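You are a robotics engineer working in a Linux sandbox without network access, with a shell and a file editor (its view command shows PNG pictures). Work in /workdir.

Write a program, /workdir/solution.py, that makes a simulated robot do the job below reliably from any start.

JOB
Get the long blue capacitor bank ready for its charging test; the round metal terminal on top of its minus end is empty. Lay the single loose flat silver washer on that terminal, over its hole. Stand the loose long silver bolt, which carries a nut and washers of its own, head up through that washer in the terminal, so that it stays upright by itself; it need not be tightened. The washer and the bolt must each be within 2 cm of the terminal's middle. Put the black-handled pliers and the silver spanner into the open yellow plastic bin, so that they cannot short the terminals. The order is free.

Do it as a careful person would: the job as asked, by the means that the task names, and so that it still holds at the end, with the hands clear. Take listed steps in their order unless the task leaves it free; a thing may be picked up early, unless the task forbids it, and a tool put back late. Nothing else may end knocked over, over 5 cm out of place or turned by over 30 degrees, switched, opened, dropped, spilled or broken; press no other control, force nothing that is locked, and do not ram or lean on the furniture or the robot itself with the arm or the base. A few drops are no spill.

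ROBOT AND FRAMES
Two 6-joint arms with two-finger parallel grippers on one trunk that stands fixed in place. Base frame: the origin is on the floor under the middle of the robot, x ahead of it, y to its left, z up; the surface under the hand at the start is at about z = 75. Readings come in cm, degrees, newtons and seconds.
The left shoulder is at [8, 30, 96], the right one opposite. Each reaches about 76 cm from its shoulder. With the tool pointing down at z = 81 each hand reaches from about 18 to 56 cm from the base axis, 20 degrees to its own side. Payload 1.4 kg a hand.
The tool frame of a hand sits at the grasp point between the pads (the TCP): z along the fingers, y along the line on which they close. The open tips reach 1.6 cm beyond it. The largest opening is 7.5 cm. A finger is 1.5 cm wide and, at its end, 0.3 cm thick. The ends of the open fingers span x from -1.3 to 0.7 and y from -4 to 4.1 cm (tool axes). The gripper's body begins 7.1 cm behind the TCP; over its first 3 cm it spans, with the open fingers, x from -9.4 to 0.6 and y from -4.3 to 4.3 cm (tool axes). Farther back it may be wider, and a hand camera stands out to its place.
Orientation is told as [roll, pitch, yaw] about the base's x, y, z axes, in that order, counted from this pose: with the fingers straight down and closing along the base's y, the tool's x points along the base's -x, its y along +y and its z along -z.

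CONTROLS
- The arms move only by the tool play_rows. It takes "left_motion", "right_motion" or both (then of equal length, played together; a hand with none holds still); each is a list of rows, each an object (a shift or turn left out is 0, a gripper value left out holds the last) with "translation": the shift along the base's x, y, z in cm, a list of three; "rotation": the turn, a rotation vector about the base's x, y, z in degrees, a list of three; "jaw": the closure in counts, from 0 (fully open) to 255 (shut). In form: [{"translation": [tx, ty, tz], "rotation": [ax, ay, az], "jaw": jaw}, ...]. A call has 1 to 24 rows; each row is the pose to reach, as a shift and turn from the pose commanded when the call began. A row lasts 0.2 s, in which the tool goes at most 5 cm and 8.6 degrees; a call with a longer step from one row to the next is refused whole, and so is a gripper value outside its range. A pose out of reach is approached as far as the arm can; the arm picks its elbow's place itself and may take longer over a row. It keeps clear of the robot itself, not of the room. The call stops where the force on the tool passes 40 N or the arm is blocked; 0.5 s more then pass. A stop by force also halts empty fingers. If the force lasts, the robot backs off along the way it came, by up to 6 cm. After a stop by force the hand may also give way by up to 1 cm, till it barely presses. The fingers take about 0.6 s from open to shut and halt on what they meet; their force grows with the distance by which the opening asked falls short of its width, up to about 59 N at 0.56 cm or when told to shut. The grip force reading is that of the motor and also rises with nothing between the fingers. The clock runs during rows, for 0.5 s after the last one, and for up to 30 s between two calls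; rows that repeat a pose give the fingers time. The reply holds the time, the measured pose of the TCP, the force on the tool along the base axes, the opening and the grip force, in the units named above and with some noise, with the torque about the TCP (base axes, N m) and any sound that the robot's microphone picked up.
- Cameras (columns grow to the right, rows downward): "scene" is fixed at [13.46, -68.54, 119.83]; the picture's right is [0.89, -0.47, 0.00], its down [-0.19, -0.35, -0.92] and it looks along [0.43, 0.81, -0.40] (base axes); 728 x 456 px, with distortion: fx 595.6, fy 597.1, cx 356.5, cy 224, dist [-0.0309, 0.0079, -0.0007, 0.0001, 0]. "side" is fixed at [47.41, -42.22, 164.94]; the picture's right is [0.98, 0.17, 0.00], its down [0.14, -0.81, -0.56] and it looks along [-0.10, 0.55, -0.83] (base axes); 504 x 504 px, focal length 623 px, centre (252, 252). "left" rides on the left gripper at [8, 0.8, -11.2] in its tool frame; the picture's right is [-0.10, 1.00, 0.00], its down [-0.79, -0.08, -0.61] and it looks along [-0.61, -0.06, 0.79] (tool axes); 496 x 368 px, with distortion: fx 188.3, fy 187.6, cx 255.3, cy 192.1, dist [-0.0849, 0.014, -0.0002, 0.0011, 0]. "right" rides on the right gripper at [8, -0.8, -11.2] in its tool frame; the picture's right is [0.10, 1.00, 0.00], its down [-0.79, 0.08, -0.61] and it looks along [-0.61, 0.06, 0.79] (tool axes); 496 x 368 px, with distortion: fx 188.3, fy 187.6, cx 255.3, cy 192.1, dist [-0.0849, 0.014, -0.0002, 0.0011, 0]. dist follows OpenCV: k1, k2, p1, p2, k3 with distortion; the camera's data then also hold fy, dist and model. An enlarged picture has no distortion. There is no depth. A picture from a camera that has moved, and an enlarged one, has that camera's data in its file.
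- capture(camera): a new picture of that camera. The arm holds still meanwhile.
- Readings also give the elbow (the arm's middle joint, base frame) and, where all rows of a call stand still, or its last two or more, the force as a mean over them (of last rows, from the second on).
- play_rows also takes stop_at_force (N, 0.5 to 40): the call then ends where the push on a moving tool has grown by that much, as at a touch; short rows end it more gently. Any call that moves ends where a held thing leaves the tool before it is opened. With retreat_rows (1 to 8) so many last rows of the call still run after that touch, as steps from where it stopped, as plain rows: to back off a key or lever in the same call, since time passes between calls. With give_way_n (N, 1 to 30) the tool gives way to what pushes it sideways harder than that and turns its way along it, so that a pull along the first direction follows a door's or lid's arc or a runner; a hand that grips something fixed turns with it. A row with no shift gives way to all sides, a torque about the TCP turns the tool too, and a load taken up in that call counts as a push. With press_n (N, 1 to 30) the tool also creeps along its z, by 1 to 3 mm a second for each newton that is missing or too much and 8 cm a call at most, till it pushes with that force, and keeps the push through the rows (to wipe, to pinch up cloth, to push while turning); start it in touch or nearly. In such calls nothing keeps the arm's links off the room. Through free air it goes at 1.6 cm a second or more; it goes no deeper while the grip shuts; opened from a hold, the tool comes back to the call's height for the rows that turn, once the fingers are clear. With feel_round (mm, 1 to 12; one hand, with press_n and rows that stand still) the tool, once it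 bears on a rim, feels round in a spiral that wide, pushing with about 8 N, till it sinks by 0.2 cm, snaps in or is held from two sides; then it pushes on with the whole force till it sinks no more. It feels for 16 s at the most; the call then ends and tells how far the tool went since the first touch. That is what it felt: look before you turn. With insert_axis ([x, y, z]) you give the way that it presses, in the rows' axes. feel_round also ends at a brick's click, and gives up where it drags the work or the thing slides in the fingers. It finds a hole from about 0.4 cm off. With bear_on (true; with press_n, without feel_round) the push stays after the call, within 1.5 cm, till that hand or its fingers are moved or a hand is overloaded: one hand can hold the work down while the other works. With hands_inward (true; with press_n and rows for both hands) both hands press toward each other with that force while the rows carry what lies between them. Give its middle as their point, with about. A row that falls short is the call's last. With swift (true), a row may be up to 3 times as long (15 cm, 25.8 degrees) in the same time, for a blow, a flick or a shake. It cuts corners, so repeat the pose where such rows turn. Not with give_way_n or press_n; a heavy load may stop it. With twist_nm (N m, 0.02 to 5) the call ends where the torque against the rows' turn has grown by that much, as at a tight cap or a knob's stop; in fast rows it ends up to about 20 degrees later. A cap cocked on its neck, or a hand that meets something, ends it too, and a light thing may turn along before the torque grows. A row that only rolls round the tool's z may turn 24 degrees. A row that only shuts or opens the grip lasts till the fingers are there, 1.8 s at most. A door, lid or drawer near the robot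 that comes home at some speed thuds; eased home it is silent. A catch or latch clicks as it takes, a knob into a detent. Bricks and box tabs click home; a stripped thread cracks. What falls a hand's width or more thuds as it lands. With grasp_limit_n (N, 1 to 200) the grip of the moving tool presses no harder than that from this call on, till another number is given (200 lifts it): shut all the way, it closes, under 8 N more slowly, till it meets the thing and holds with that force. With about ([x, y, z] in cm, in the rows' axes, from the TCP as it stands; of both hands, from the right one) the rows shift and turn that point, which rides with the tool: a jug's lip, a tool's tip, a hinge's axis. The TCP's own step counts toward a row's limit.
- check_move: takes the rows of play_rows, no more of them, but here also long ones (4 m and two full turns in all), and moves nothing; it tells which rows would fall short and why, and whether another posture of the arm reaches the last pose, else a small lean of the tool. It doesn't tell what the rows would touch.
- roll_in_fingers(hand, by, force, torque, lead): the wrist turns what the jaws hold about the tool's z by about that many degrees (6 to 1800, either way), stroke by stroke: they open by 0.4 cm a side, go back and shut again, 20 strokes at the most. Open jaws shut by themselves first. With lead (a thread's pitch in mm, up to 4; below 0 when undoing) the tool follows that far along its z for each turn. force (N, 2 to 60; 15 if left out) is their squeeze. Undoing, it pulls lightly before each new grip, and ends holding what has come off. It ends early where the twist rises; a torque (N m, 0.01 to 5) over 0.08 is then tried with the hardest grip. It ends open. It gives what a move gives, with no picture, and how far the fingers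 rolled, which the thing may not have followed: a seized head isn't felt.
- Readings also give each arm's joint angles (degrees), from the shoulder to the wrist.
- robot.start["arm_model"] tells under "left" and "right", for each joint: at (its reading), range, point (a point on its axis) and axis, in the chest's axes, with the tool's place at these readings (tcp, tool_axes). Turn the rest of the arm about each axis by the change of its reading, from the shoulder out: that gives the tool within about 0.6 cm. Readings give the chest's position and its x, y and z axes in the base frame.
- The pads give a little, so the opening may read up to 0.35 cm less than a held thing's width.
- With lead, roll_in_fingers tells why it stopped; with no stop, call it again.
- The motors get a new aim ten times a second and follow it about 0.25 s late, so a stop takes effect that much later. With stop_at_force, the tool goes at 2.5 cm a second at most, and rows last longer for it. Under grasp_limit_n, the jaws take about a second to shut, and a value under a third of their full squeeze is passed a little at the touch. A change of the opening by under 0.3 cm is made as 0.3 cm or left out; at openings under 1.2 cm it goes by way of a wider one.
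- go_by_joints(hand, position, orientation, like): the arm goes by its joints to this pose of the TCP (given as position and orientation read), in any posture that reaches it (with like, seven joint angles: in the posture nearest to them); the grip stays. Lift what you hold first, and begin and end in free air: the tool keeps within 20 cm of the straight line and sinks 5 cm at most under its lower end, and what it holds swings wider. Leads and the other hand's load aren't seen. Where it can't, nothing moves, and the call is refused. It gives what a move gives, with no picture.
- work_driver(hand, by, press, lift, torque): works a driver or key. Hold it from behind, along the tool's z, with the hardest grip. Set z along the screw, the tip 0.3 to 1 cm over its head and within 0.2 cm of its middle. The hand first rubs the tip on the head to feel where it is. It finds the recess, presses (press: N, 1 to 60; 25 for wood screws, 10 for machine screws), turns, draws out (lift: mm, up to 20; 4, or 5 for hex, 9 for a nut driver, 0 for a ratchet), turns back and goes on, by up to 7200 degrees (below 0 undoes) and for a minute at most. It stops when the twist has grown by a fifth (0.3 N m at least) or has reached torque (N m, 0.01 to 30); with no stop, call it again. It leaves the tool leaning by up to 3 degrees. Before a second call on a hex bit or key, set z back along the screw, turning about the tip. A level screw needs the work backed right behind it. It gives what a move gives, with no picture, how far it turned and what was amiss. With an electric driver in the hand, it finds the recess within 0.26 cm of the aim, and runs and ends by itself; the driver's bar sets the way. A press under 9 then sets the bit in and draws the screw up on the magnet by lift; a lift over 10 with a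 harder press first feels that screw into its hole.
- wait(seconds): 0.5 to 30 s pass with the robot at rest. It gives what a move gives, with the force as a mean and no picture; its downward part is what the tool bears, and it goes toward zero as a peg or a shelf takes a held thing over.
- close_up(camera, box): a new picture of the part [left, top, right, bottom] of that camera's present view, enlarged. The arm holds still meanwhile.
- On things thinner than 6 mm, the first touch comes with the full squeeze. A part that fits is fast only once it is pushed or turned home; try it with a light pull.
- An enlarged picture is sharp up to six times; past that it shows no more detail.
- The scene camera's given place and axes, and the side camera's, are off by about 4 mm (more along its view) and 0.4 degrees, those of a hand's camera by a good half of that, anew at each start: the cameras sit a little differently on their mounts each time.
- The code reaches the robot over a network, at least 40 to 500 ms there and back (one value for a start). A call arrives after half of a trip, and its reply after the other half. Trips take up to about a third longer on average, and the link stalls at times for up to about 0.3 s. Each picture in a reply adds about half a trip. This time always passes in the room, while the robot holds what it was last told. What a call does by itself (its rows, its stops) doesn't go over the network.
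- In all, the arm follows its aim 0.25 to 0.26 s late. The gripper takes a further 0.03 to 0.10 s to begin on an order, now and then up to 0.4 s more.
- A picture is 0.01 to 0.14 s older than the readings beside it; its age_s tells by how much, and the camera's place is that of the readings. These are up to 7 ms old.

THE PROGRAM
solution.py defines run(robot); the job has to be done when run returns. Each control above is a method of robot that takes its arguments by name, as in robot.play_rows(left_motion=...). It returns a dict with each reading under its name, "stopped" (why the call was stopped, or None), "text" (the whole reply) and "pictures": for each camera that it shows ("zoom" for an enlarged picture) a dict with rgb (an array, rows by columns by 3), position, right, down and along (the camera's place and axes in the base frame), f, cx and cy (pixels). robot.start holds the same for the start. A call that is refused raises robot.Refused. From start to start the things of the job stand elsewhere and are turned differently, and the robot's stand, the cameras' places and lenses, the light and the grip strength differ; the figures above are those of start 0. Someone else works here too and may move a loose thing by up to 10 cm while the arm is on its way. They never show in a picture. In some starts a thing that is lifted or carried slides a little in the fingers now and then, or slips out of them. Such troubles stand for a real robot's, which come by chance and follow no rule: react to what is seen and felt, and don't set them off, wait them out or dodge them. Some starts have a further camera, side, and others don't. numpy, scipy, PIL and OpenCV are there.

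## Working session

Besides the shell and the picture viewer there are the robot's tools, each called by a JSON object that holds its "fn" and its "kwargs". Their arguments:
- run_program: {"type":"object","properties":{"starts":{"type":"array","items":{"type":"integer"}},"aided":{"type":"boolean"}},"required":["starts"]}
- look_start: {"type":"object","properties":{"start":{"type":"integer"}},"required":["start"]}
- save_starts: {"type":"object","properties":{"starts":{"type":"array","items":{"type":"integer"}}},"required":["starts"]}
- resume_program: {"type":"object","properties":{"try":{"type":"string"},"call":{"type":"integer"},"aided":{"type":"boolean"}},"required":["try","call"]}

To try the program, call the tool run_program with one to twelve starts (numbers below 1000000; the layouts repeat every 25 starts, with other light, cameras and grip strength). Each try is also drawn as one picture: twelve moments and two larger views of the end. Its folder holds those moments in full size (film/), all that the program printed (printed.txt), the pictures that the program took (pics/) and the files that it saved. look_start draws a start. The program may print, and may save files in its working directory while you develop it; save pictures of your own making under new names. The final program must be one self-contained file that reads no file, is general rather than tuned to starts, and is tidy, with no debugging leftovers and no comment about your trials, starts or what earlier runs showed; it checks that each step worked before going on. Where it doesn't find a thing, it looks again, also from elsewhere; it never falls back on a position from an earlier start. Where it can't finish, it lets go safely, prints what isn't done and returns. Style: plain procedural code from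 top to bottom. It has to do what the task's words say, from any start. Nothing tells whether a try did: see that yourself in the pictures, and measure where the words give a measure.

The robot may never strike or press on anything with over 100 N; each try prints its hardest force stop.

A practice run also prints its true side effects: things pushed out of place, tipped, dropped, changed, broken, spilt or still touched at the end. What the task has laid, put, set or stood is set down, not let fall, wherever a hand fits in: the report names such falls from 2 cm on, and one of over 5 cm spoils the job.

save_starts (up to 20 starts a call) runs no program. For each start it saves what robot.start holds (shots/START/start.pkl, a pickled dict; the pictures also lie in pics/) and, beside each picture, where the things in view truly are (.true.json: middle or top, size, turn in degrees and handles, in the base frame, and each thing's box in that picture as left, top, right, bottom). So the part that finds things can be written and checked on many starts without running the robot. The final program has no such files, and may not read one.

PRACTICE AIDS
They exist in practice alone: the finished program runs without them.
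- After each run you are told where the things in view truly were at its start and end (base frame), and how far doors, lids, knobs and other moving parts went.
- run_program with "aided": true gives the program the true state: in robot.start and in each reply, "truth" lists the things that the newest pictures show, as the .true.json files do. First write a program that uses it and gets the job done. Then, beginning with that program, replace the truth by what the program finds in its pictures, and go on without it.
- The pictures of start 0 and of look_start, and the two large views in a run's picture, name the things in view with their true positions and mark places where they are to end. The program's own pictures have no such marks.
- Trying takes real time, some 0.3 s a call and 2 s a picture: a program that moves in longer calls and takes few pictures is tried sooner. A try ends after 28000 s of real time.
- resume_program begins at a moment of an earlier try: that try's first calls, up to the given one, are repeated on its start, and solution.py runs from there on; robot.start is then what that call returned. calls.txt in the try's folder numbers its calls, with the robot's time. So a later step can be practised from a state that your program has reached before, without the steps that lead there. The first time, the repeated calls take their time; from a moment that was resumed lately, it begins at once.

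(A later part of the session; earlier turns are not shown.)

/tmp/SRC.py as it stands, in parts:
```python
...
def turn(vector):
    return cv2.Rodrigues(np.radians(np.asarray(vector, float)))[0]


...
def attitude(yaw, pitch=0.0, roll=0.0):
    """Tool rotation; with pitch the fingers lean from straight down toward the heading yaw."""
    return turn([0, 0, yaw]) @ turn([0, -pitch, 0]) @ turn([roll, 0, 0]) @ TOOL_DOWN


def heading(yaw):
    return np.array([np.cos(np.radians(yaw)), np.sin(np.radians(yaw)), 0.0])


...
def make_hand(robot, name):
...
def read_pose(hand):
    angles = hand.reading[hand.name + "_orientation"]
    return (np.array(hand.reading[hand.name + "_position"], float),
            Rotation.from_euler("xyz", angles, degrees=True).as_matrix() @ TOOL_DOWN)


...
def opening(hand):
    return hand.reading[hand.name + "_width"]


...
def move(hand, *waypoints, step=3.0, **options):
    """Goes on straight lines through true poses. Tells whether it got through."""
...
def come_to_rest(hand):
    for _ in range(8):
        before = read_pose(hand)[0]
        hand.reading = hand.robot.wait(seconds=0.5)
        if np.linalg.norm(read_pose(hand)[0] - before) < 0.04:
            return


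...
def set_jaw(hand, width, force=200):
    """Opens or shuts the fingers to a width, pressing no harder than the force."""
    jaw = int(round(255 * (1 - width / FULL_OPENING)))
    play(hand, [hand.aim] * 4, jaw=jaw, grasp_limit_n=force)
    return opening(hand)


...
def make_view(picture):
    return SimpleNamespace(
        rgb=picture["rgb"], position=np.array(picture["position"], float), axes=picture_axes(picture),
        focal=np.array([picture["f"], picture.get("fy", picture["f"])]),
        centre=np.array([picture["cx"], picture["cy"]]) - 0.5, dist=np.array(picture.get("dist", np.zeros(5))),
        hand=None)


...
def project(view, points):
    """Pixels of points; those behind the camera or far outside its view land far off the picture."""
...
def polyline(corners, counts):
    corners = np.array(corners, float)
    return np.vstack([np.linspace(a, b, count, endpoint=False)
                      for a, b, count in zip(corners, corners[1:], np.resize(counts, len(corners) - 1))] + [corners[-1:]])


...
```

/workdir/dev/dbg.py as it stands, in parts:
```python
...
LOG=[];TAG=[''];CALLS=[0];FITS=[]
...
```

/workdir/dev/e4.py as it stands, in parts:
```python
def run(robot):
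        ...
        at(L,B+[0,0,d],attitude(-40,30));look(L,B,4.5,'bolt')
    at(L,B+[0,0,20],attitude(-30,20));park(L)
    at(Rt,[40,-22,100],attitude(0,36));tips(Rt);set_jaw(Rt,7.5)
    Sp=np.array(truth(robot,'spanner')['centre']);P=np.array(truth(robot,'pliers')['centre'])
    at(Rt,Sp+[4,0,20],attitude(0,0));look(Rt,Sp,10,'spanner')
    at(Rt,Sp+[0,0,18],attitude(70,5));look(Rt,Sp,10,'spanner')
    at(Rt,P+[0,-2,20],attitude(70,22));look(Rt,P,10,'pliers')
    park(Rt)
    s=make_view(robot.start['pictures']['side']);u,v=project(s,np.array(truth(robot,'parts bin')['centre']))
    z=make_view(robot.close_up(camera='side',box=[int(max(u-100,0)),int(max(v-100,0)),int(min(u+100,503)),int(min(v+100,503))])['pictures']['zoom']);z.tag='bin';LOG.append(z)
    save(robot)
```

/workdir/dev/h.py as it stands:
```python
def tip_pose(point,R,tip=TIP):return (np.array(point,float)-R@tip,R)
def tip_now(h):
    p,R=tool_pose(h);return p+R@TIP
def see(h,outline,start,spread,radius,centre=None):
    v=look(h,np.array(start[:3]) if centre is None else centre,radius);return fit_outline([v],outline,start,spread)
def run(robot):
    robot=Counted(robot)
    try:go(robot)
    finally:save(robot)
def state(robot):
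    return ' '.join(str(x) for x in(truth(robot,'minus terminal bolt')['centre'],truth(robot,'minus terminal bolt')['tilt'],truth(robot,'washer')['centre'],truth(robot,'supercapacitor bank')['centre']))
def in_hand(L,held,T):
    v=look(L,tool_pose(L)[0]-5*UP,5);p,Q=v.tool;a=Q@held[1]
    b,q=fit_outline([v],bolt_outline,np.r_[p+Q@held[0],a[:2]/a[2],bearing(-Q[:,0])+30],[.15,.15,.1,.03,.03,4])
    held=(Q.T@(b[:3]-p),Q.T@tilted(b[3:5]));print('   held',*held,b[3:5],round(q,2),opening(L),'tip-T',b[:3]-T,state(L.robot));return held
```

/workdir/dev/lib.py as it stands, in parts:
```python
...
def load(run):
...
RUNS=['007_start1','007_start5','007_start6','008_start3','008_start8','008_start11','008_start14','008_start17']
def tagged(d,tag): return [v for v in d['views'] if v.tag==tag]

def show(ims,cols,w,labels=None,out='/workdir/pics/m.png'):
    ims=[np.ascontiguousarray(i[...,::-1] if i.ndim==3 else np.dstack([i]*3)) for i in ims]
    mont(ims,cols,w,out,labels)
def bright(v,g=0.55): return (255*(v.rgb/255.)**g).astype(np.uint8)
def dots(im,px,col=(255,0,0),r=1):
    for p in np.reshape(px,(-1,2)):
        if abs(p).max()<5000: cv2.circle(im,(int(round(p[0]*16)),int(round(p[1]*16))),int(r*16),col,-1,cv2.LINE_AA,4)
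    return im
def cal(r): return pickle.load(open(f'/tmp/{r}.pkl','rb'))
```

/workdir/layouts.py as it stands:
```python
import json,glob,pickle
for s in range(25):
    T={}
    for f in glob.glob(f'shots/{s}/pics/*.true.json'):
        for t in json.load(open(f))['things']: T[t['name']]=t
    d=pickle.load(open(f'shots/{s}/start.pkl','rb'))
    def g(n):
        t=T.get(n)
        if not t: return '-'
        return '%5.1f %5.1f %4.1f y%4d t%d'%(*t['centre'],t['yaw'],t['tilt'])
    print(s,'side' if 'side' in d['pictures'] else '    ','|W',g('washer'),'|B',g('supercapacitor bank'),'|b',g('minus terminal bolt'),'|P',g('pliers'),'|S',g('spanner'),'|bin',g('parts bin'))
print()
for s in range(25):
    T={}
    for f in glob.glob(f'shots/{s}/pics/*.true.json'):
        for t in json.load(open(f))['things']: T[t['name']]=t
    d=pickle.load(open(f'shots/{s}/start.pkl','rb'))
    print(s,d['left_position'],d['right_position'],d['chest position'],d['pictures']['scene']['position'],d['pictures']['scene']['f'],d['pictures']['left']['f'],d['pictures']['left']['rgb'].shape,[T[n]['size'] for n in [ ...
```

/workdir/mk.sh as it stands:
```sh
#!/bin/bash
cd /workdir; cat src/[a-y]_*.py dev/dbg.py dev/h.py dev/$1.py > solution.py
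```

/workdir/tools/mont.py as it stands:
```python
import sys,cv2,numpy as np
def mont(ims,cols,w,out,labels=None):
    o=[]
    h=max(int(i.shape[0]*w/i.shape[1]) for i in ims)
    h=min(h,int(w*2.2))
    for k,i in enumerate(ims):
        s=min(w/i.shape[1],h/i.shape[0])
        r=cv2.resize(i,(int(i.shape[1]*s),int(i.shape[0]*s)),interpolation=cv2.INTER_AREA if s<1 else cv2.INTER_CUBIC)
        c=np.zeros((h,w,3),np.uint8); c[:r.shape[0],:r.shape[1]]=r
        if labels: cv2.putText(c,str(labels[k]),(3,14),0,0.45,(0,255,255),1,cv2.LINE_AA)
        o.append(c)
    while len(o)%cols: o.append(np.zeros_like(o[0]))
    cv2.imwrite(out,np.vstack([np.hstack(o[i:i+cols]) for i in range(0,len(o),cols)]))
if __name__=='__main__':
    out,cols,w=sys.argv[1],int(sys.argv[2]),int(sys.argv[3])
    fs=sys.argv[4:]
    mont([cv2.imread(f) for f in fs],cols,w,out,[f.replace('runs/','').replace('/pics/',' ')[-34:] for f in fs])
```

```bash
cd /workdir && cat > /tmp/a.py <<'E'
exec(open('/workdir/dev/lib.py').read())
ims=[];lab=[]
for r in RUNS[:6]:
    d=cal(r)
    print(r,[(v.tag,v.hand.name[0] if v.hand else '') for v in d['views'] if v.tag!='survey'])
for r in (RUNS[0],RUNS[3],RUNS[4]):
    d=cal(r)
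    for tag in('pliers','spanner','bin'):
        for v in tagged(d,tag)[:1]: ims.append(bright(v,.7));lab.append(r+tag)
show(ims,3,640,lab)
E
python3 /tmp/a.py; python3 layouts.py | head -25 | cut -c1-250
```

```text
007_start1 [('tips', 'l'), ('tips', 'l'), ('tips', 'l'), ('term', 'l'), ('term', 'l'), ('washer', 'l'), ('washer', 'l'), ('washer', 'l'), ('bolt', 'l'), ('bolt', 'l'), ('bolt', 'l'), ('tips', 'r'), ('tips', 'r'), ('tips', 'r'), ('spanner', 'r'), ('spanner', 'r'), ('pliers', 'r'), ('bin', '')]
007_start5 [('tips', 'l'), ('tips', 'l'), ('tips', 'l'), ('term', 'l'), ('term', 'l'), ('washer', 'l'), ('washer', 'l'), ('washer', 'l'), ('bolt', 'l'), ('bolt', 'l'), ('bolt', 'l'), ('tips', 'r'), ('tips', 'r'), ('tips', 'r'), ('spanner', 'r'), ('spanner', 'r'), ('pliers', 'r'), ('bin', '')]
007_start6 [('tips', 'l'), ('tips', 'l'), ('tips', 'l'), ('term', 'l'), ('term', 'l'), ('washer', 'l'), ('washer', 'l'), ('washer', 'l'), ('bolt', 'l'), ('bolt', 'l'), ('bolt', 'l'), ('tips', 'r'), ('tips', 'r'), ('tips', 'r'), ('spanner', 'r'), ('spanner', 'r'), ('pliers', 'r'), ('bin', '')]
008_start3 [('tips', 'l'), ('tips', 'l'), ('tips', 'l'), ('term', 'l'), ('term', 'l'), ('washer', 'l'), ('washer', 'l'), ('washer', 'l'), ('bolt', 'l'), ('bolt', 'l'), ('bolt', 'l'), ('tips', 'r'), ('tips', 'r'), ('tips', 'r'), ('spanner', 'r'), ('spanner', 'r'), ('pliers', 'r'), ('bin', '')]
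008_start8 [('tips', 'l'), ('tips', 'l'), ('tips', 'l'), ('term', 'l'), ('term', 'l'), ('washer', 'l'), ('washer', 'l'), ('washer', 'l'), ('bolt', 'l'), ('bolt', 'l'), ('bolt', 'l'), ('tips', 'r'), ('tips', 'r'), ('tips', 'r'), ('spanner', 'r'), ('spanner', 'r'), ('pliers', 'r'), ('bin', '')]
008_start11 [('tips', 'l'), ('tips', 'l'), ('tips', 'l'), ('term', 'l'), ('term', 'l'), ('washer', 'l'), ('washer', 'l'), ('washer', 'l'), ('bolt', 'l'), ('bolt', 'l'), ('bolt', 'l'), ('tips', 'r'), ('tips', 'r'), ('tips', 'r'), ('spanner', 'r'), ('spanner', 'r'), ('pliers', 'r'), ('bin', '')]
0 side |W  53.0  10.0 75.1 y -90 t0 |B  43.5  34.9 82.1 y -82 t0 |b  34.0  25.0 78.4 y -90 t0 |P  38.8  10.1 75.6 y  81 t0 |S  36.0  -9.0 75.4 y -90 t1 |bin  53.9  -8.2 81.2 y  91 t0
1 side |W  48.0   5.0 75.1 y -90 t0 |B  38.5  29.9 82.1 y -82 t0 |b  29.0  20.0 78.4 y -90 t0 |P  33.8   5.1 75.6 y  81 t0 |S  28.6 -18.1 75.4 y  84 t1 |bin  48.0 -17.0 81.2 y -90 t0
2 side |W  53.0   0.0 75.1 y -90 t0 |B  43.5  24.9 82.1 y -82 t0 |b  34.0  15.0 78.4 y -90 t0 |P  38.8   0.1 75.6 y  81 t0 |S  33.0 -19.7 75.4 y  85 t1 |bin  53.0 -22.0 81.2 y -90 t0
3 side |W  58.0  10.0 75.1 y -90 t0 |B  48.5  34.9 82.1 y -82 t0 |b  39.0  25.0 78.4 y -90 t0 |P  43.8  10.1 75.6 y  81 t0 |S  38.2 -10.0 75.4 y  83 t1 |bin  58.0 -12.0 81.2 y -90 t0
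4 side |W  53.0   0.0 75.1 y -90 t0 |B  43.5  24.9 82.1 y -82 t0 |b  34.0  15.0 78.4 y -90 t0 |P  38.8   0.1 75.6 y  81 t0 |S  34.3 -20.0 75.4 y  75 t1 |bin  53.0 -22.0 81.2 y -90 t0
5 side |W  48.0  10.0 75.1 y -90 t0 |B  38.5  34.9 82.1 y -82 t0 |b  29.0  25.0 78.4 y -90 t0 |P  33.8  10.1 75.6 y  81 t0 |S  30.0 -14.0 75.4 y -85 t1 |bin  48.0 -12.0 81.2 y -90 t0
6 side |W  48.0   0.0 75.1 y -90 t0 |B  38.5  24.9 82.1 y -82 t0 |b  29.0  15.0 78.4 y -90 t0 |P  33.8   0.1 75.6 y  81 t0 |S  30.0 -29.9 75.4 y -75 t1 |bin  51.8 -19.4 81.2 y  81 t0
7 side |W  53.0   0.0 75.1 y -90 t0 |B  43.5  24.9 82.1 y -82 t0 |b  34.0  15.0 78.4 y -90 t0 |P  38.8   0.1 75.6 y  81 t0 |S  37.9 -20.6 75.4 y -88 t1 |bin  56.2 -19.5 81.2 y -90 t0
8 side |W  53.0   5.0 75.1 y -90 t0 |B  43.5  29.9 82.1 y -82 t0 |b  34.0  20.0 78.4 y -90 t0 |P  33.7   6.5 75.6 y  90 t1 |S  35.6 -13.2 75.4 y  94 t1 |bin  54.3 -13.2 81.2 y  89 t0
9 side |W  48.0  10.0 75.1 y -90 t0 |B  38.5  34.9 82.1 y -82 t0 |b  29.0  25.0 78.4 y -90 t0 |P  31.4   6.2 75.6 y  76 t0 |S  30.9 -16.2 75.4 y 101 t1 |bin  48.0 -12.0 81.2 y -90 t0
10 side |W  53.0   5.0 75.1 y -90 t0 |B  43.5  29.9 82.1 y -82 t0 |b  34.0  20.0 78.4 y -90 t0 |P  38.8   5.1 75.6 y  81 t0 |S  34.3 -19.6 75.4 y -74 t1 |bin  53.0 -17.0 81.2 y -90 t0
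11 side |W  53.0  10.0 75.1 y -90 t0 |B  43.5  34.9 82.1 y -82 t0 |b  34.0  25.0 78.4 y -90 t0 |P  38.8  10.1 75.6 y  81 t0 |S  34.8 -13.2 75.4 y  66 t1 |bin  53.0 -12.0 81.2 y -90 t0
12 side |W  48.0  10.0 75.1 y -90 t0 |B  38.5  34.9 82.1 y -82 t0 |b  29.0  25.0 78.4 y -90 t0 |P  33.8  10.1 75.6 y  81 t0 |S  29.9 -18.2 75.4 y -87 t1 |bin  48.0 -12.0 81.2 y -90 t0
13 side |W  48.0   5.0 75.1 y -90 t0 |B  38.5  29.9 82.1 y -82 t0 |b  29.0  20.0 78.4 y -90 t0 |P  33.8   5.1 75.6 y  81 t0 |S  29.6 -17.5 75.4 y -88 t1 |bin  46.5 -17.3 81.2 y -92 t0
14 side |W  53.0   5.0 75.1 y -90 t0 |B  43.5  29.9 82.1 y -82 t0 |b  34.0  20.0 78.4 y -90 t0 |P  38.8   5.1 75.6 y  81 t0 |S  36.0 -14.0 75.4 y -90 t1 |bin  52.9 -14.7 81.2 y -96 t0
15 side |W  53.0   5.0 75.1 y -90 t0 |B  43.5  29.9 82.1 y -82 t0 |b  34.0  20.0 78.4 y -90 t0 |P  38.8   5.1 75.6 y  81 t0 |S  35.0 -14.8 75.4 y-111 t1 |bin  53.0 -17.0 81.2 y -90 t0
16 side |W  48.0   5.0 75.1 y -90 t0 |B  38.5  29.9 82.1 y -82 t0 |b  29.0  20.0 78.4 y -90 t0 |P  33.8   5.1 75.6 y  81 t0 |S  29.5 -19.1 75.4 y -94 t1 |bin  48.0 -17.0 81.2 y -90 t0
17 side |W  53.0   5.0 75.1 y -90 t0 |B  43.5  29.9 82.1 y -82 t0 |b  34.0  20.0 78.4 y -90 t0 |P  38.8   5.1 75.6 y  81 t0 |S  33.7 -22.5 75.4 y -82 t1 |bin  56.3 -15.7 81.2 y  81 t0
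18 side |W  53.0   5.0 75.1 y -90 t0 |B  43.5  29.9 82.1 y -82 t0 |b  34.0  20.0 78.4 y -90 t0 |P  38.8   5.1 75.6 y  81 t0 |S  34.5 -20.3 75.4 y  95 t1 |bin  53.0 -17.0 81.2 y -90 t0
19 side |W  48.0  10.0 75.1 y -90 t0 |B  38.5  34.9 82.1 y -82 t0 |b  29.0  25.0 78.4 y -90 t0 |P  33.8  10.1 75.6 y  81 t0 |S  28.9 -12.7 75.4 y-102 t1 |bin  48.0 -12.0 81.2 y -90 t0
20 side |W  58.0  10.0 75.1 y -90 t0 |B  48.5  34.9 82.1 y -82 t0 |b  39.0  25.0 78.4 y -90 t0 |P  43.8  10.1 75.6 y  81 t0 |S  42.2 -13.7 75.4 y -93 t1 |bin  58.0 -12.0 81.2 y -90 t0
21 side |W  48.0   5.0 75.1 y -90 t0 |B  38.5  29.9 82.1 y -82 t0 |b  29.0  20.0 78.4 y -90 t0 |P  33.8   5.1 75.6 y  81 t0 |S  29.6 -16.2 75.4 y  89 t1 |bin  48.0 -17.0 81.2 y -90 t0
22 side |W  48.0  10.0 75.1 y -90 t0 |B  38.5  34.9 82.1 y -82 t0 |b  29.0  25.0 78.4 y -90 t0 |P  33.8  10.1 75.6 y  81 t0 |S  31.2 -16.8 75.4 y -80 t1 |bin  48.0 -12.0 81.2 y -90 t0
23 side |W  53.0  10.0 75.1 y -90 t0 |B  43.5  34.9 82.1 y -82 t0 |b  34.0  25.0 78.4 y -90 t0 |P  38.8  10.1 75.6 y  81 t0 |S  34.2 -12.2 75.4 y 101 t1 |bin  55.3 -10.9 81.2 y -82 t0
24 side |W  48.0   5.0 75.1 y -90 t0 |B  38.5  29.9 82.1 y -82 t0 |b  29.0  20.0 78.4 y -90 t0 |P  33.8   5.1 75.6 y  81 t0 |S  31.9 -17.4 75.4 y  99 t1 |bin  48.3 -15.0 81.2 y -88 t0Exception ignored on flushing sys.stdout:
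BrokenPipeError: [Errno 32] Broken pipe
```

View /workdir/pics/m.png

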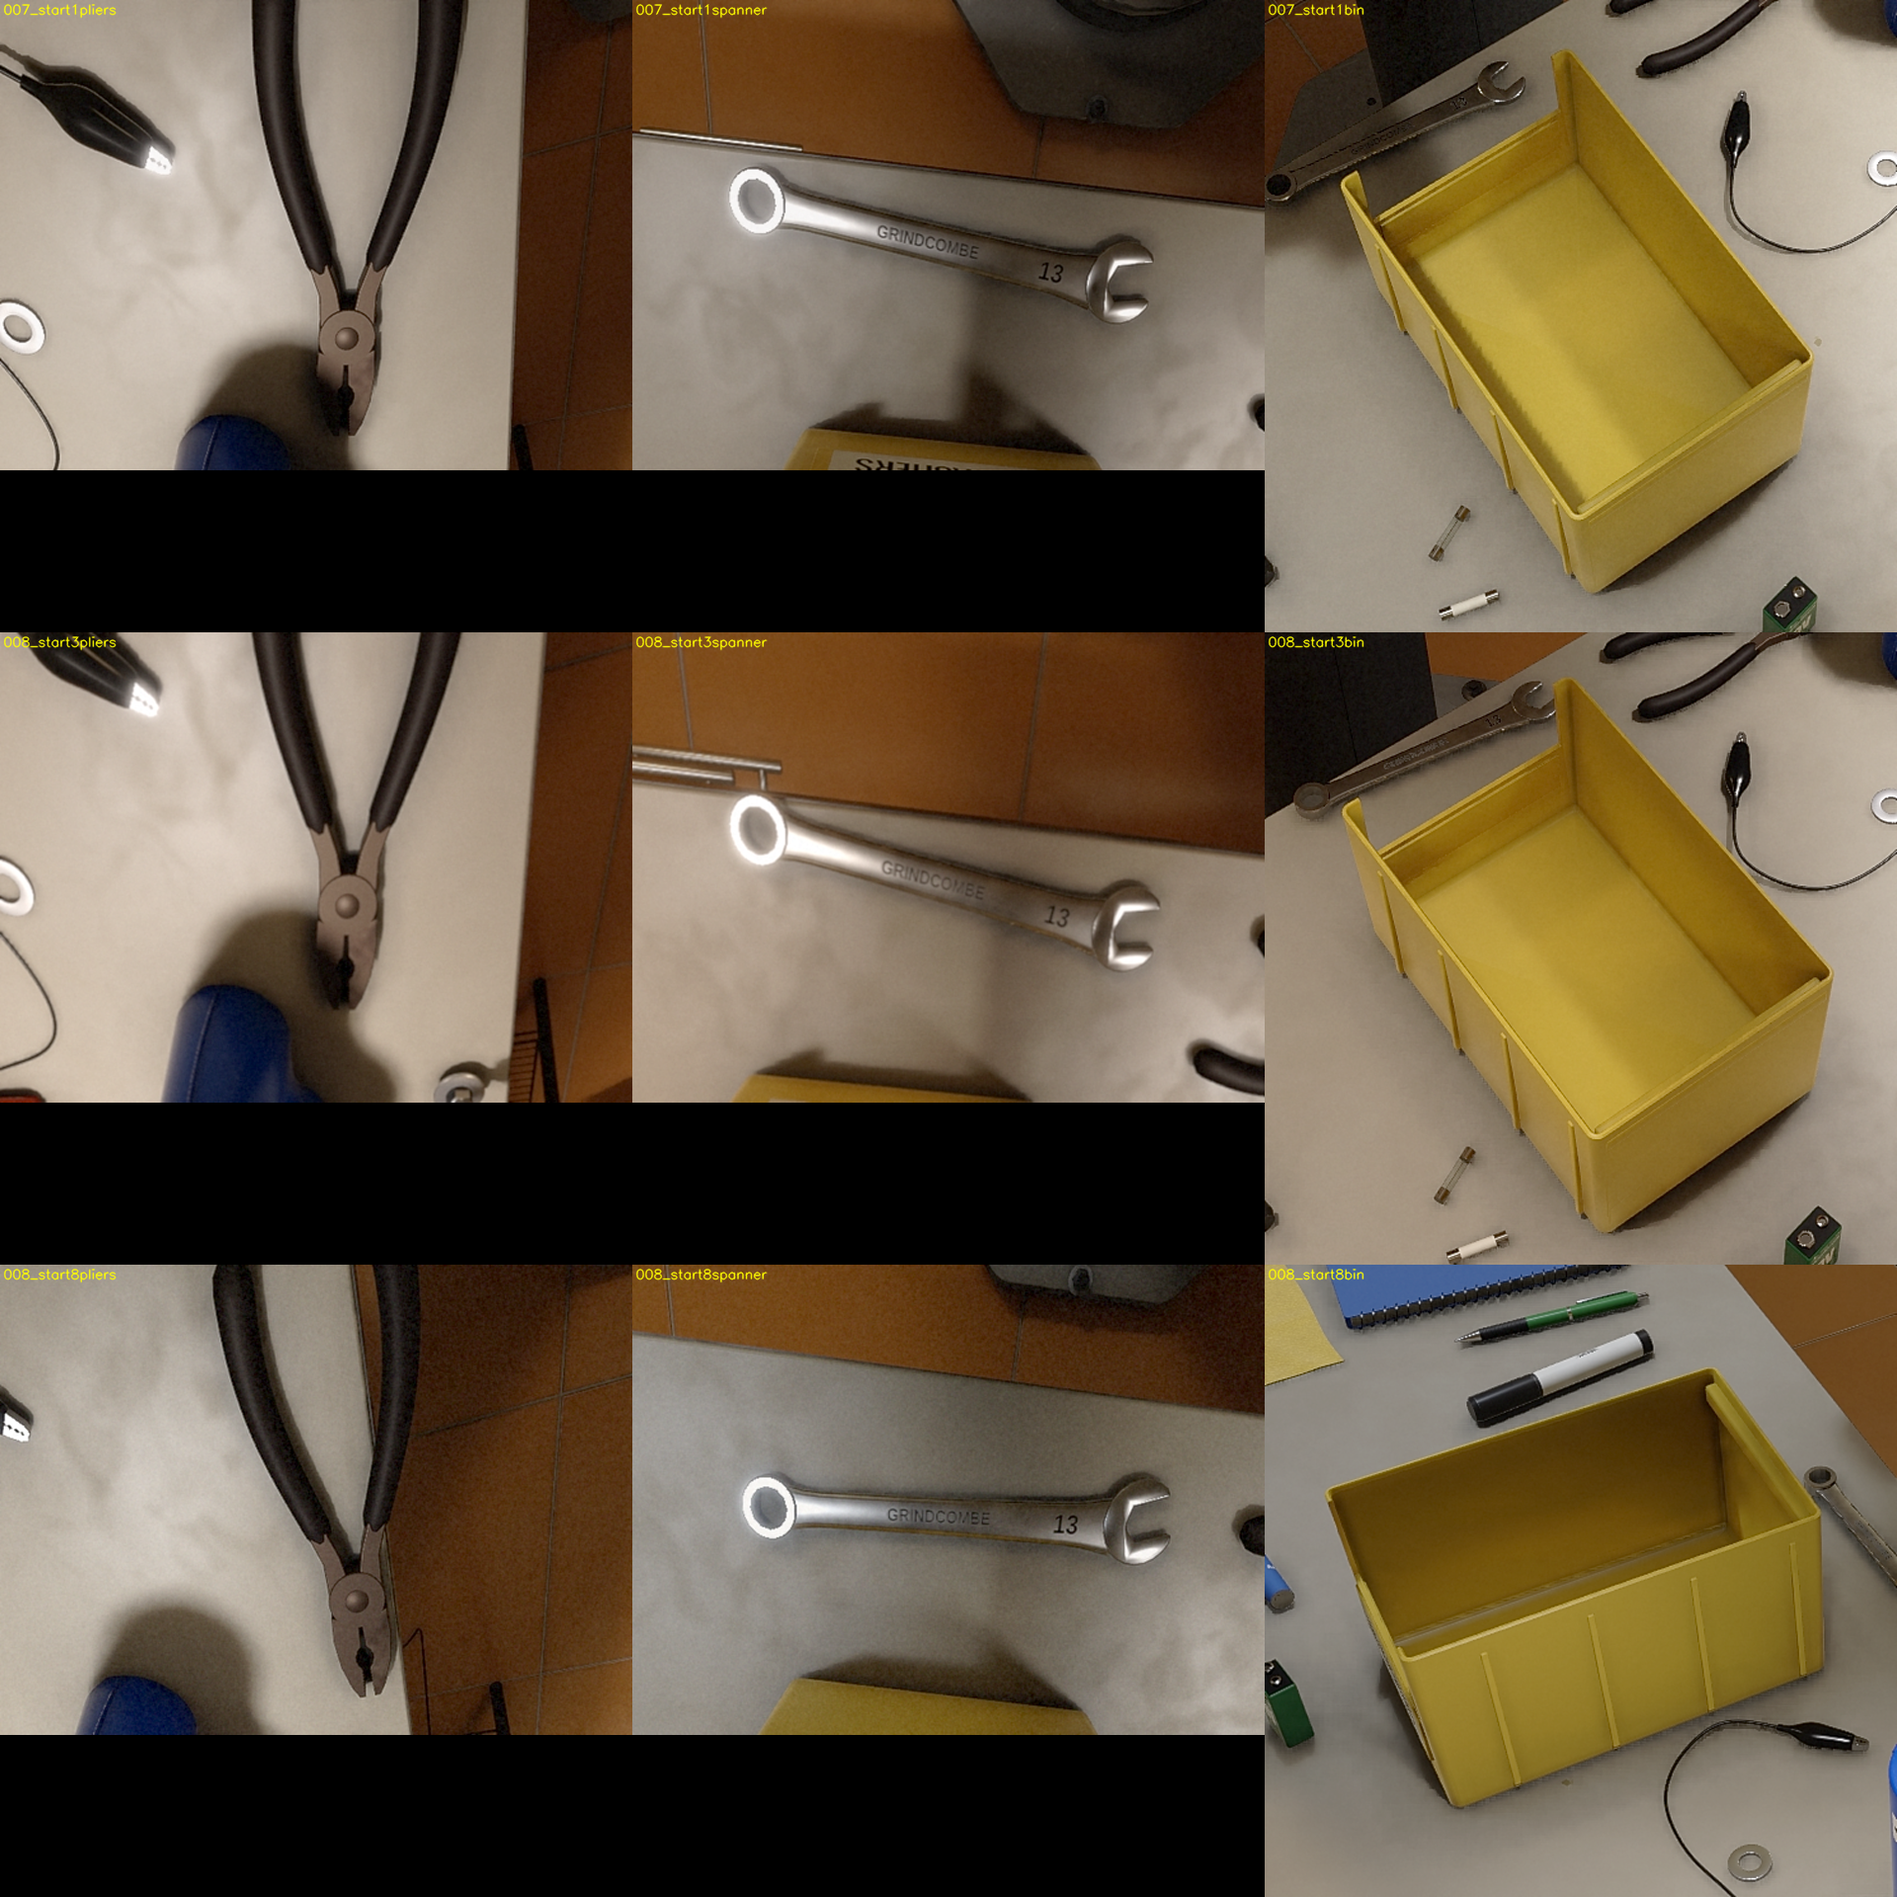

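```bash
cd /workdir && cat > /tmp/a.py <<'E'
exec(open('/workdir/dev/lib.py').read())
S=80
def rect(v,c,yaw,z,L=10,Wd=4):
    u,w=np.meshgrid(np.arange(-L,L,1/S),-np.arange(-Wd,Wd,1/S))
    P=np.r_[c[:2],z]+u[...,None]*heading(yaw)+w[...,None]*heading(yaw+90)
    im=cv2.remap(bright(v,.6),np.float32(project(v,P)),None,cv2.INTER_CUBIC)
    for k in range(-L,L+1):
        cv2.line(im,((k+L)*S,0),((k+L)*S,2*Wd*S),(0,200,255) if k else (255,0,0),1);cv2.putText(im,str(k),((k+L)*S+2,14),0,.5,(255,255,0))
    for k in range(-Wd,Wd+1):
        cv2.line(im,(0,(Wd-k)*S),(2*L*S,(Wd-k)*S),(0,200,255) if k else (255,0,0),1);cv2.putText(im,str(k),(2,(Wd-k)*S-2),0,.5,(255,255,0))
    return im
ims=[]
d=cal(RUNS[4]);t=d['T']['pliers'];print(t);ims.append(rect(tagged(d,'pliers')[0],t['centre'],t['yaw'],75.7))
d=cal(RUNS[4]);t=d['T']['spanner'];print(t);ims.append(rect(tagged(d,'spanner')[0],t['centre'],t['yaw'],75.5,Wd=3))
d=cal(RUNS[0]);t=d['T']['spanner'];print(t);ims.append(rect(tagged(d,'spanner')[1],t['centre'],t['yaw'],75.5,Wd=3))
cv2.imwrite('/workdir/pics/m.png',np.vstack(ims)[...,::-1])
print(d['T']['parts bin'],d['T']['supercapacitor bank'],d['T'].keys())
E
python3 /tmp/a.py
```

```text
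{'name': 'pliers', 'centre': [33.7, 6.5, 75.6], 'size': [16.4, 4.1, 1.2], 'yaw': 90.0, 'tilt': 1, 'foot_top_z': [74.9, 76.2]}
{'name': 'spanner', 'centre': [35.6, -13.2, 75.4], 'size': [17.4, 3.0, 0.9], 'yaw': 94.0, 'tilt': 1, 'foot_top_z': [74.8, 75.9], 'handles': [[35.7, -13.1, 75.4]]}
{'name': 'spanner', 'centre': [28.6, -18.1, 75.4], 'size': [17.4, 3.0, 0.9], 'yaw': 84.0, 'tilt': 1, 'foot_top_z': [74.8, 75.9], 'handles': [[28.7, -18.0, 75.4]]}
{'name': 'parts bin', 'centre': [48.0, -17.0, 81.2], 'size': [15.0, 23.5, 12.5], 'yaw': -90.0, 'tilt': 0, 'foot_top_z': [75.0, 87.5], 'handles': [[36.6, -17.0, 81.5]]} {'name': 'supercapacitor bank', 'centre': [38.5, 29.9, 82.1], 'size': [37.4, 6.2, 14.3], 'yaw': -82.0, 'tilt': 0, 'foot_top_z': [75.0, 89.3]} dict_keys(['washer', 'supercapacitor bank', 'minus terminal bolt', 'pliers', 'parts bin', 'spanner', 'marker pen', 'minus terminal nut', 'minus terminal washer', 'plus terminal washer', 'plus spring washer', 'plus terminal nut', 'plus terminal bolt', 'glass fuse', 'pen', 'ceramic fuse'])
```

View /workdir/pics/m.png

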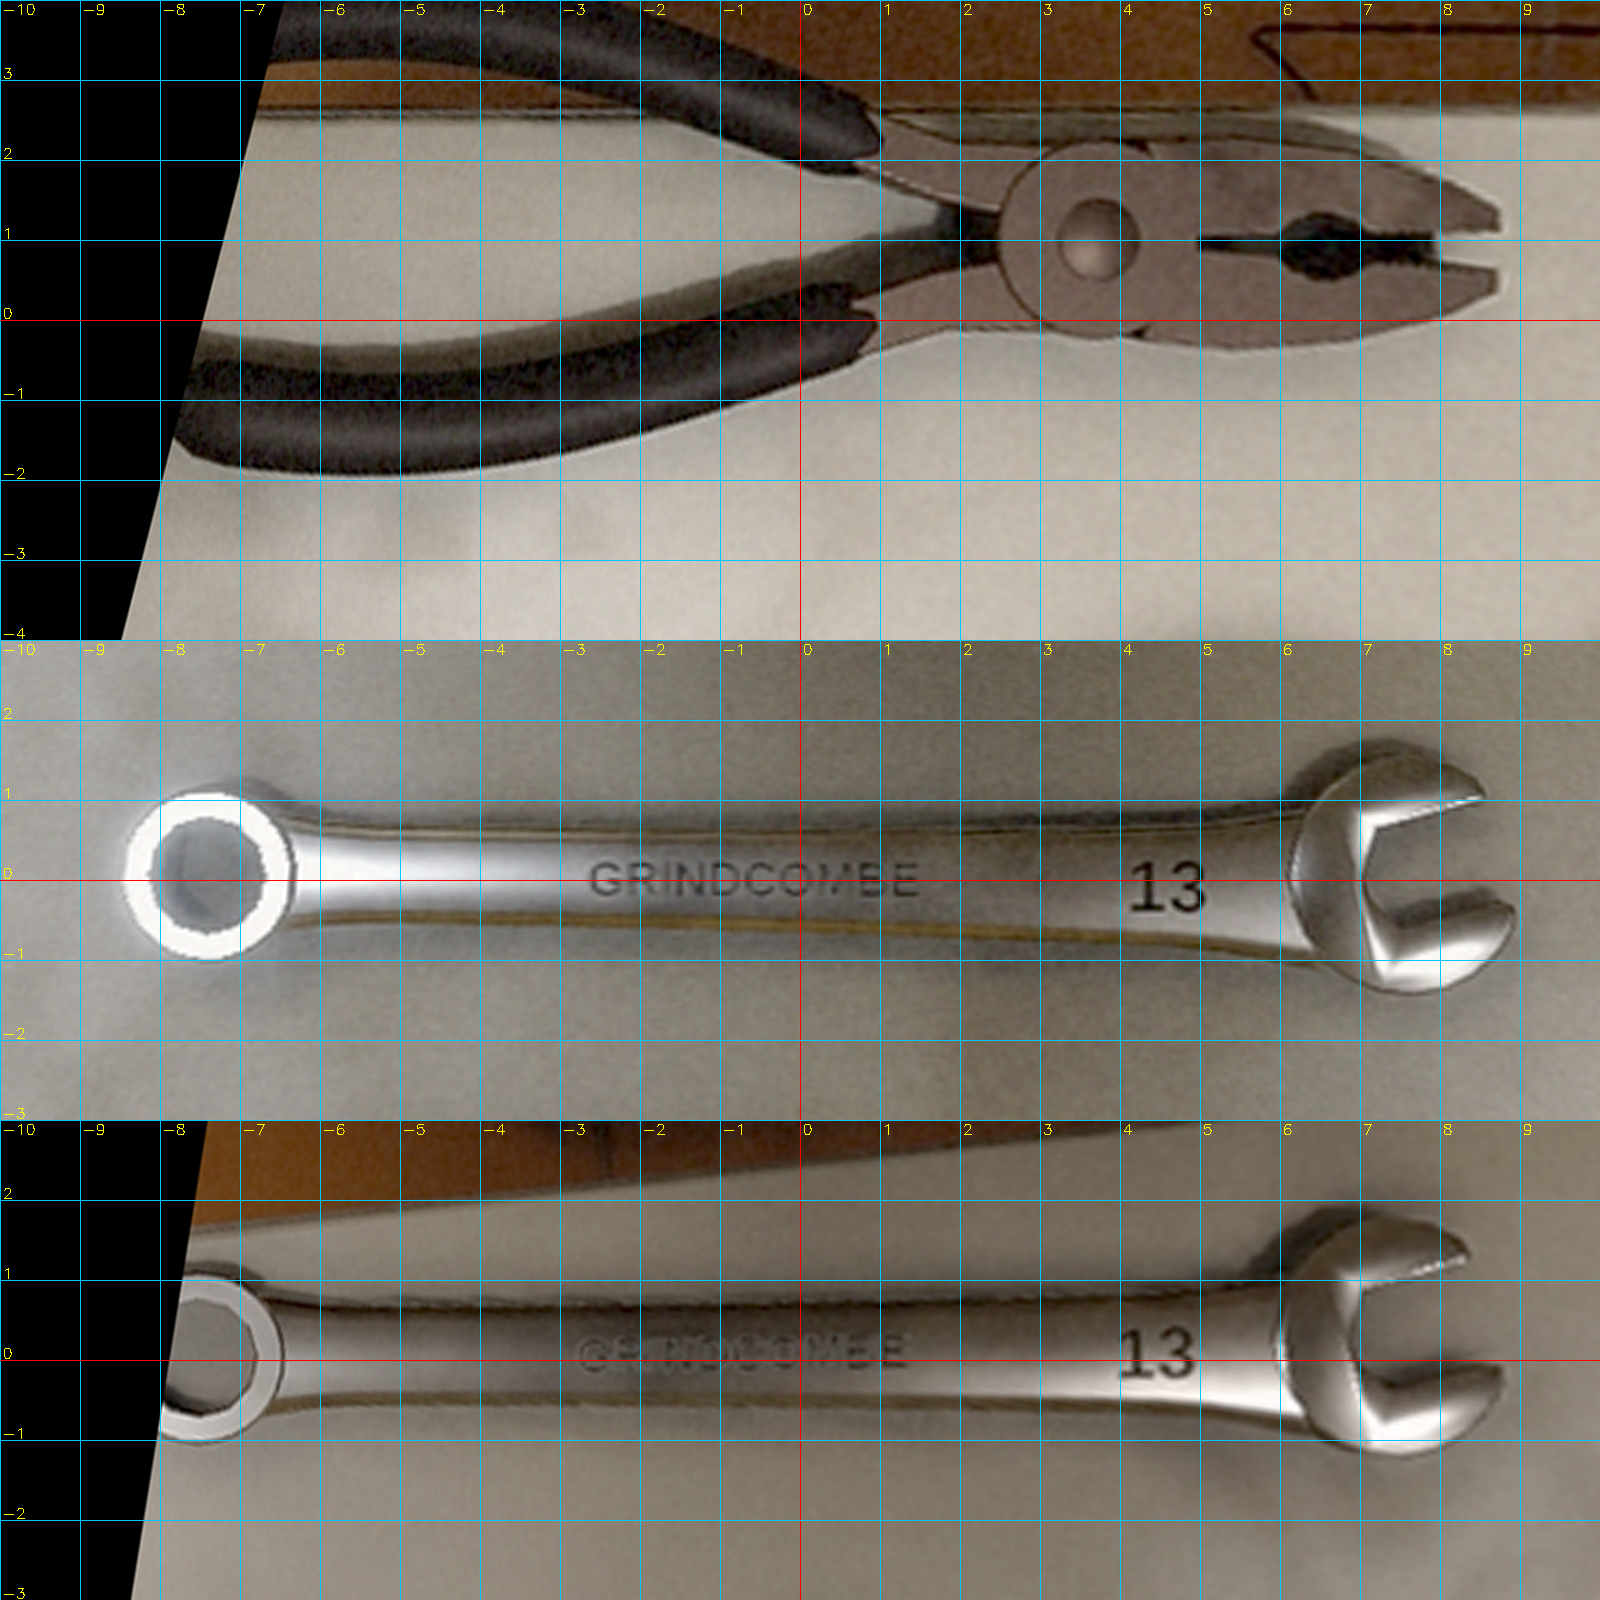

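```bash
cd /workdir && cat > dev/e11.py <<'E'
def go(robot):
    R=make_hand(robot,'right');L=make_hand(robot,'left')
    move(R,(R.tcp+[0,0,8],R.tool))
    sc=make_view(robot.start['pictures']['scene'])
    out=[]
    for k,(P,yaw,w) in enumerate((((33,-22,97),-25,3),((33,-22,97),65,3),((33,-22,97),65,7.5))):
        move(R,(np.array(P,float),attitude(yaw,0)));set_jaw(R,w);come_to_rest(R)
        r=robot.capture(camera='scene');v=make_view(r['pictures']['scene']);v.tool=read_pose(R);v.tag='g';v.opening=opening(R);v.fits=[];v.call=0;LOG.append(v)
E
./mk.sh e11
```

```text
(no output)
```

{"fn": "run_program", "kwargs": {"starts": [0], "aided": true}}

```text
start 0: the program ran to its end; ended at 20 s after 13 calls; force stops 0; side effects: none; picture: runs/020_start0/film.png
truly, at the start (base frame, cm): washer middle [53.0, 10.0, 75.1], turned -90.0 degrees; supercapacitor bank middle [43.5, 34.9, 82.1], turned -82.0 degrees; minus terminal bolt middle [34.0, 25.0, 78.4], turned -90.0 degrees; pliers middle [38.8, 10.1, 75.6], turned 81.0 degrees; parts bin middle [53.9, -8.2, 81.2], turned 91.0 degrees; spanner middle [36.0, -9.0, 75.4], turned -90.0 degrees; minus terminal nut middle [34.0, 25.0, 76.5], turned to 90.0 degrees (shut 0.0, open 12470.0); minus terminal washer middle [34.0, 25.0, 75.8], slid to -0.02 (shut 0.0, open 4.3); marker pen middle [47.0, -34.0, 75.9], turned 7.0 degrees; pen middle [45.0, -41.0, 75.5], turned -6.0 degrees; glass fuse middle [57.0, -23.5, 75.3], turned -65.0 degrees; plus terminal washer middle [41.3, 50.6, 89.4], slid to -0.0 (shut 0.0, open 2.7); plus spring washer middle [41.3, 50.6, 89.6], slid to 0.03 (shut 0.0, open 2.8); plus terminal nut middle [41.3, 50.6, 90.0], turned to 90.0 degrees (shut 0.0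, open 7862.0); plus terminal bolt middle [41.3, 50.6, 91.1], turned -82.0 degrees; pliers handle middle [36.7, 10.3, 75.6], turned to 5.0 degrees (shut 0.0, open 34.0)
truly, at the end (base frame, cm): washer middle [53.0, 10.0, 75.1], turned -90.0 degrees; supercapacitor bank middle [43.5, 34.9, 82.1], turned -82.0 degrees; minus terminal bolt middle [34.0, 25.0, 78.4], turned -90.0 degrees; pliers middle [38.8, 10.1, 75.6], turned 81.0 degrees; parts bin middle [53.9, -8.2, 81.2], turned 91.0 degrees; spanner middle [36.0, -9.0, 75.4], turned -90.0 degrees; minus terminal nut middle [34.0, 25.0, 76.5], turned to 90.0 degrees (shut 0.0, open 12470.0); minus terminal washer middle [34.0, 25.0, 75.8], slid to -0.02 (shut 0.0, open 4.3); plus terminal washer middle [41.3, 50.6, 89.4], slid to -0.0 (shut 0.0, open 2.7); plus spring washer middle [41.3, 50.6, 89.6], slid to 0.03 (shut 0.0, open 2.8); plus terminal nut middle [41.3, 50.6, 90.0], turned to 90.0 degrees (shut 0.0, open 7862.0); plus terminal bolt middle [41.3, 50.6, 91.1], turned -82.0 degrees; pliers handle middle [36.7, 10.3, 75.6], turned to 5.0 degrees (shut 0.0, open 34.0); adapter minus wire middle [53.0, 36.6, 75.2]; marker pen middle [47.0, -34.0, 75.9], turned 7.0 degrees; adapter plus wire middle [51.4, 44.0, 75.4]
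truly, parts that move: minus terminal nut turns from 0 (shut) to 12470 (open) degrees: 90 at the start, 90 to 90 on the way, 90 at the end; minus terminal washer slides from 0 (shut) to 43 (open) mm: -0.2 at the start, -0.2 to -0.2 on the way, -0.2 at the end; plus terminal washer slides from 0 (shut) to 27 (open) mm: -0 at the start, -0 to -0 on the way, -0 at the end; plus spring washer slides from 0 (shut) to 28 (open) mm: 0.3 at the start, 0.3 to 0.3 on the way, 0.3 at the end; plus terminal nut turns from 0 (shut) to 7862 (open) degrees: 90 at the start, 90 to 90 on the way, 90 at the end; pliers handle turns from 0 (shut) to 34 (open) degrees: 5 at the start, 5 to 5 on the way, 5 at the end
```

```bash
cd /workdir && cat > /tmp/a.py <<'E'
exec(open('/workdir/dev/lib.py').read())
d=load('020_start0');S=22;ims=[]
for v,ax,off in zip(d['views'],(0,1,1),(0,-2,-2)):
    u,w=np.meshgrid(np.arange(-14,14,1/S),np.arange(-28,4,1/S))
    loc=np.zeros(u.shape+(3,));loc[...,ax]=u;loc[...,2]=w;loc[...,1-ax]=off
    P=v.tool[0]+loc@v.tool[1].T
    im=cv2.remap(bright(v,.5),np.float32(project(v,P)),None,cv2.INTER_CUBIC)
    for k in range(-14,14,2):
        cv2.line(im,((k+14)*S,0),((k+14)*S,32*S),(0,200,255) if k else (255,0,0),1);cv2.putText(im,str(k),((k+14)*S+2,14),0,.4,(255,255,0))
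    for k in range(-28,4,2):
        cv2.line(im,(0,(k+28)*S),(28*S,(k+28)*S),(0,200,255) if k else (255,0,0),1);cv2.putText(im,str(k),(2,(k+28)*S-2),0,.4,(255,255,0))
    ims.append(im)
cv2.imwrite('/workdir/pics/m.png',np.hstack(ims)[...,::-1])
E
python3 /tmp/a.py
```

```text
(no output)
```

View /workdir/pics/m.png

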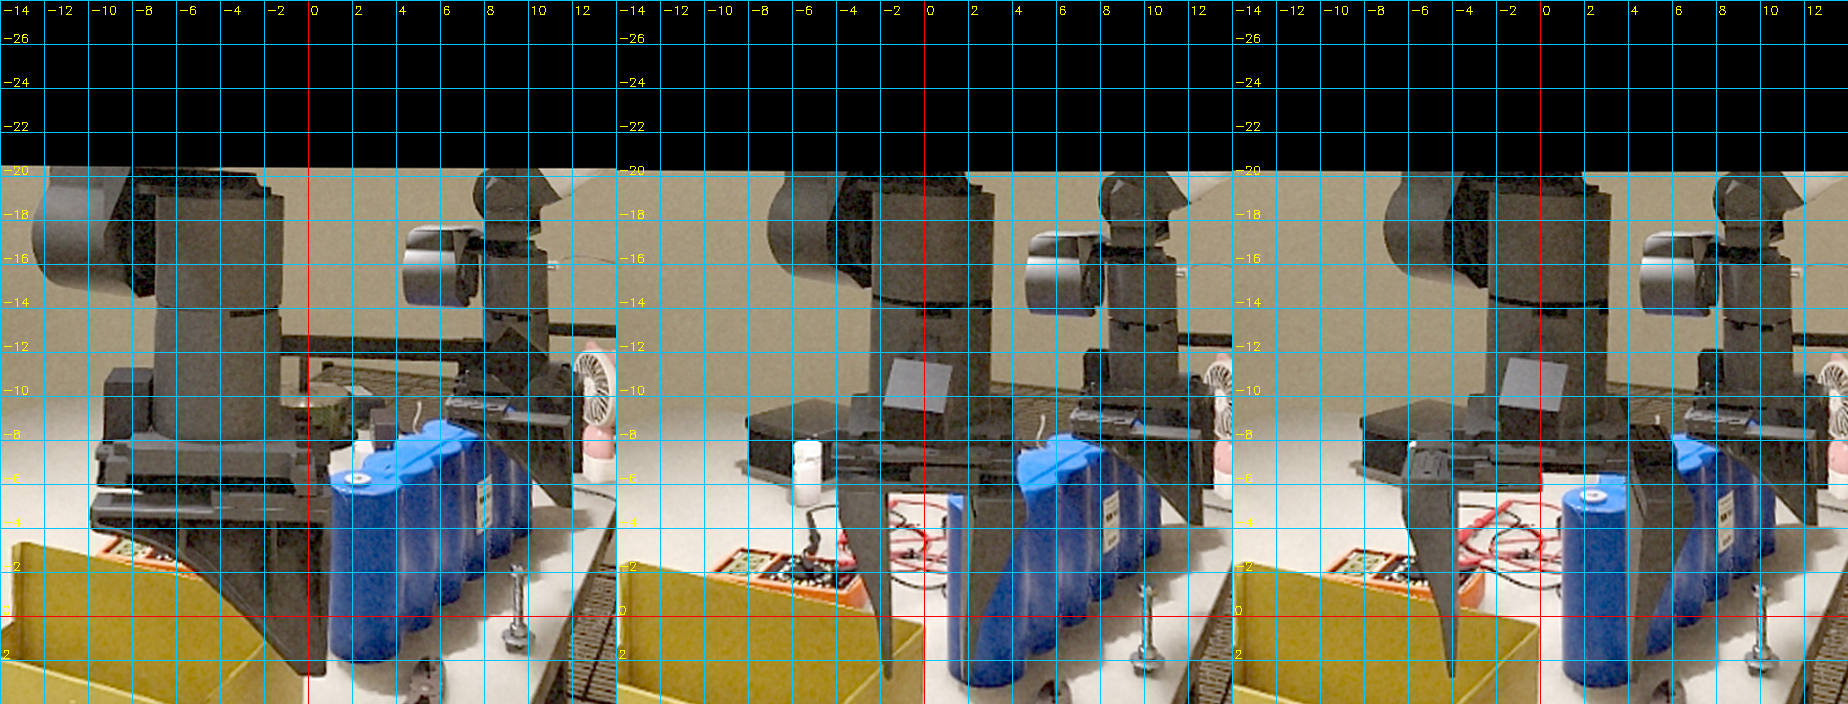

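```bash
cd /workdir && cat > /tmp/a.py <<'E'
exec(open('/workdir/dev/lib.py').read())
def lines(a=11.6,b=7.3,a0=11.3,b0=6.9,H=12.5,F=7.0,g=6.0):
    # x: toward the front
    Ls=[[(a,g,H),(a,b,H),(-a,b,H),(-a,-b,H),(a,-b,H),(a,-g,H),(a,-g,F),(a,g,F),(a,g,H)],[(a0,b0,0),(-a0,b0,0),(-a0,-b0,0),(a0,-b0,0),(a0,b0,0)]]
    Ls+=[[(sx*a,sy*b,H),(sx*a0,sy*b0,0)] for sx in(-1,1) for sy in(-1,1)]
    return np.vstack([polyline(l,12) for l in Ls])
ims=[];lab=[]
for r,idx in((RUNS[0],[11,14,15,16]),(RUNS[4],[12,14,15,16])):
    d=cal(r);t=d['T']['parts bin'];vs=tagged(d,'survey')
    for v in [vs[i] for i in idx]+tagged(d,'bin'):
        P=np.r_[t['centre'][:2],75]+lines()@turn([0,0,t['yaw']-90]).T
        im=cv2.resize(bright(v,.6),None,fx=2,fy=2,interpolation=cv2.INTER_CUBIC);dots(im,project(v,P)*2+.5,r=1.3);ims.append(im);lab.append(r)
show([ims[k] for k in(0,1,2,3,5,6,7,8,4)],3,660,lab)
E
python3 /tmp/a.py
```

```text
(no output)
```

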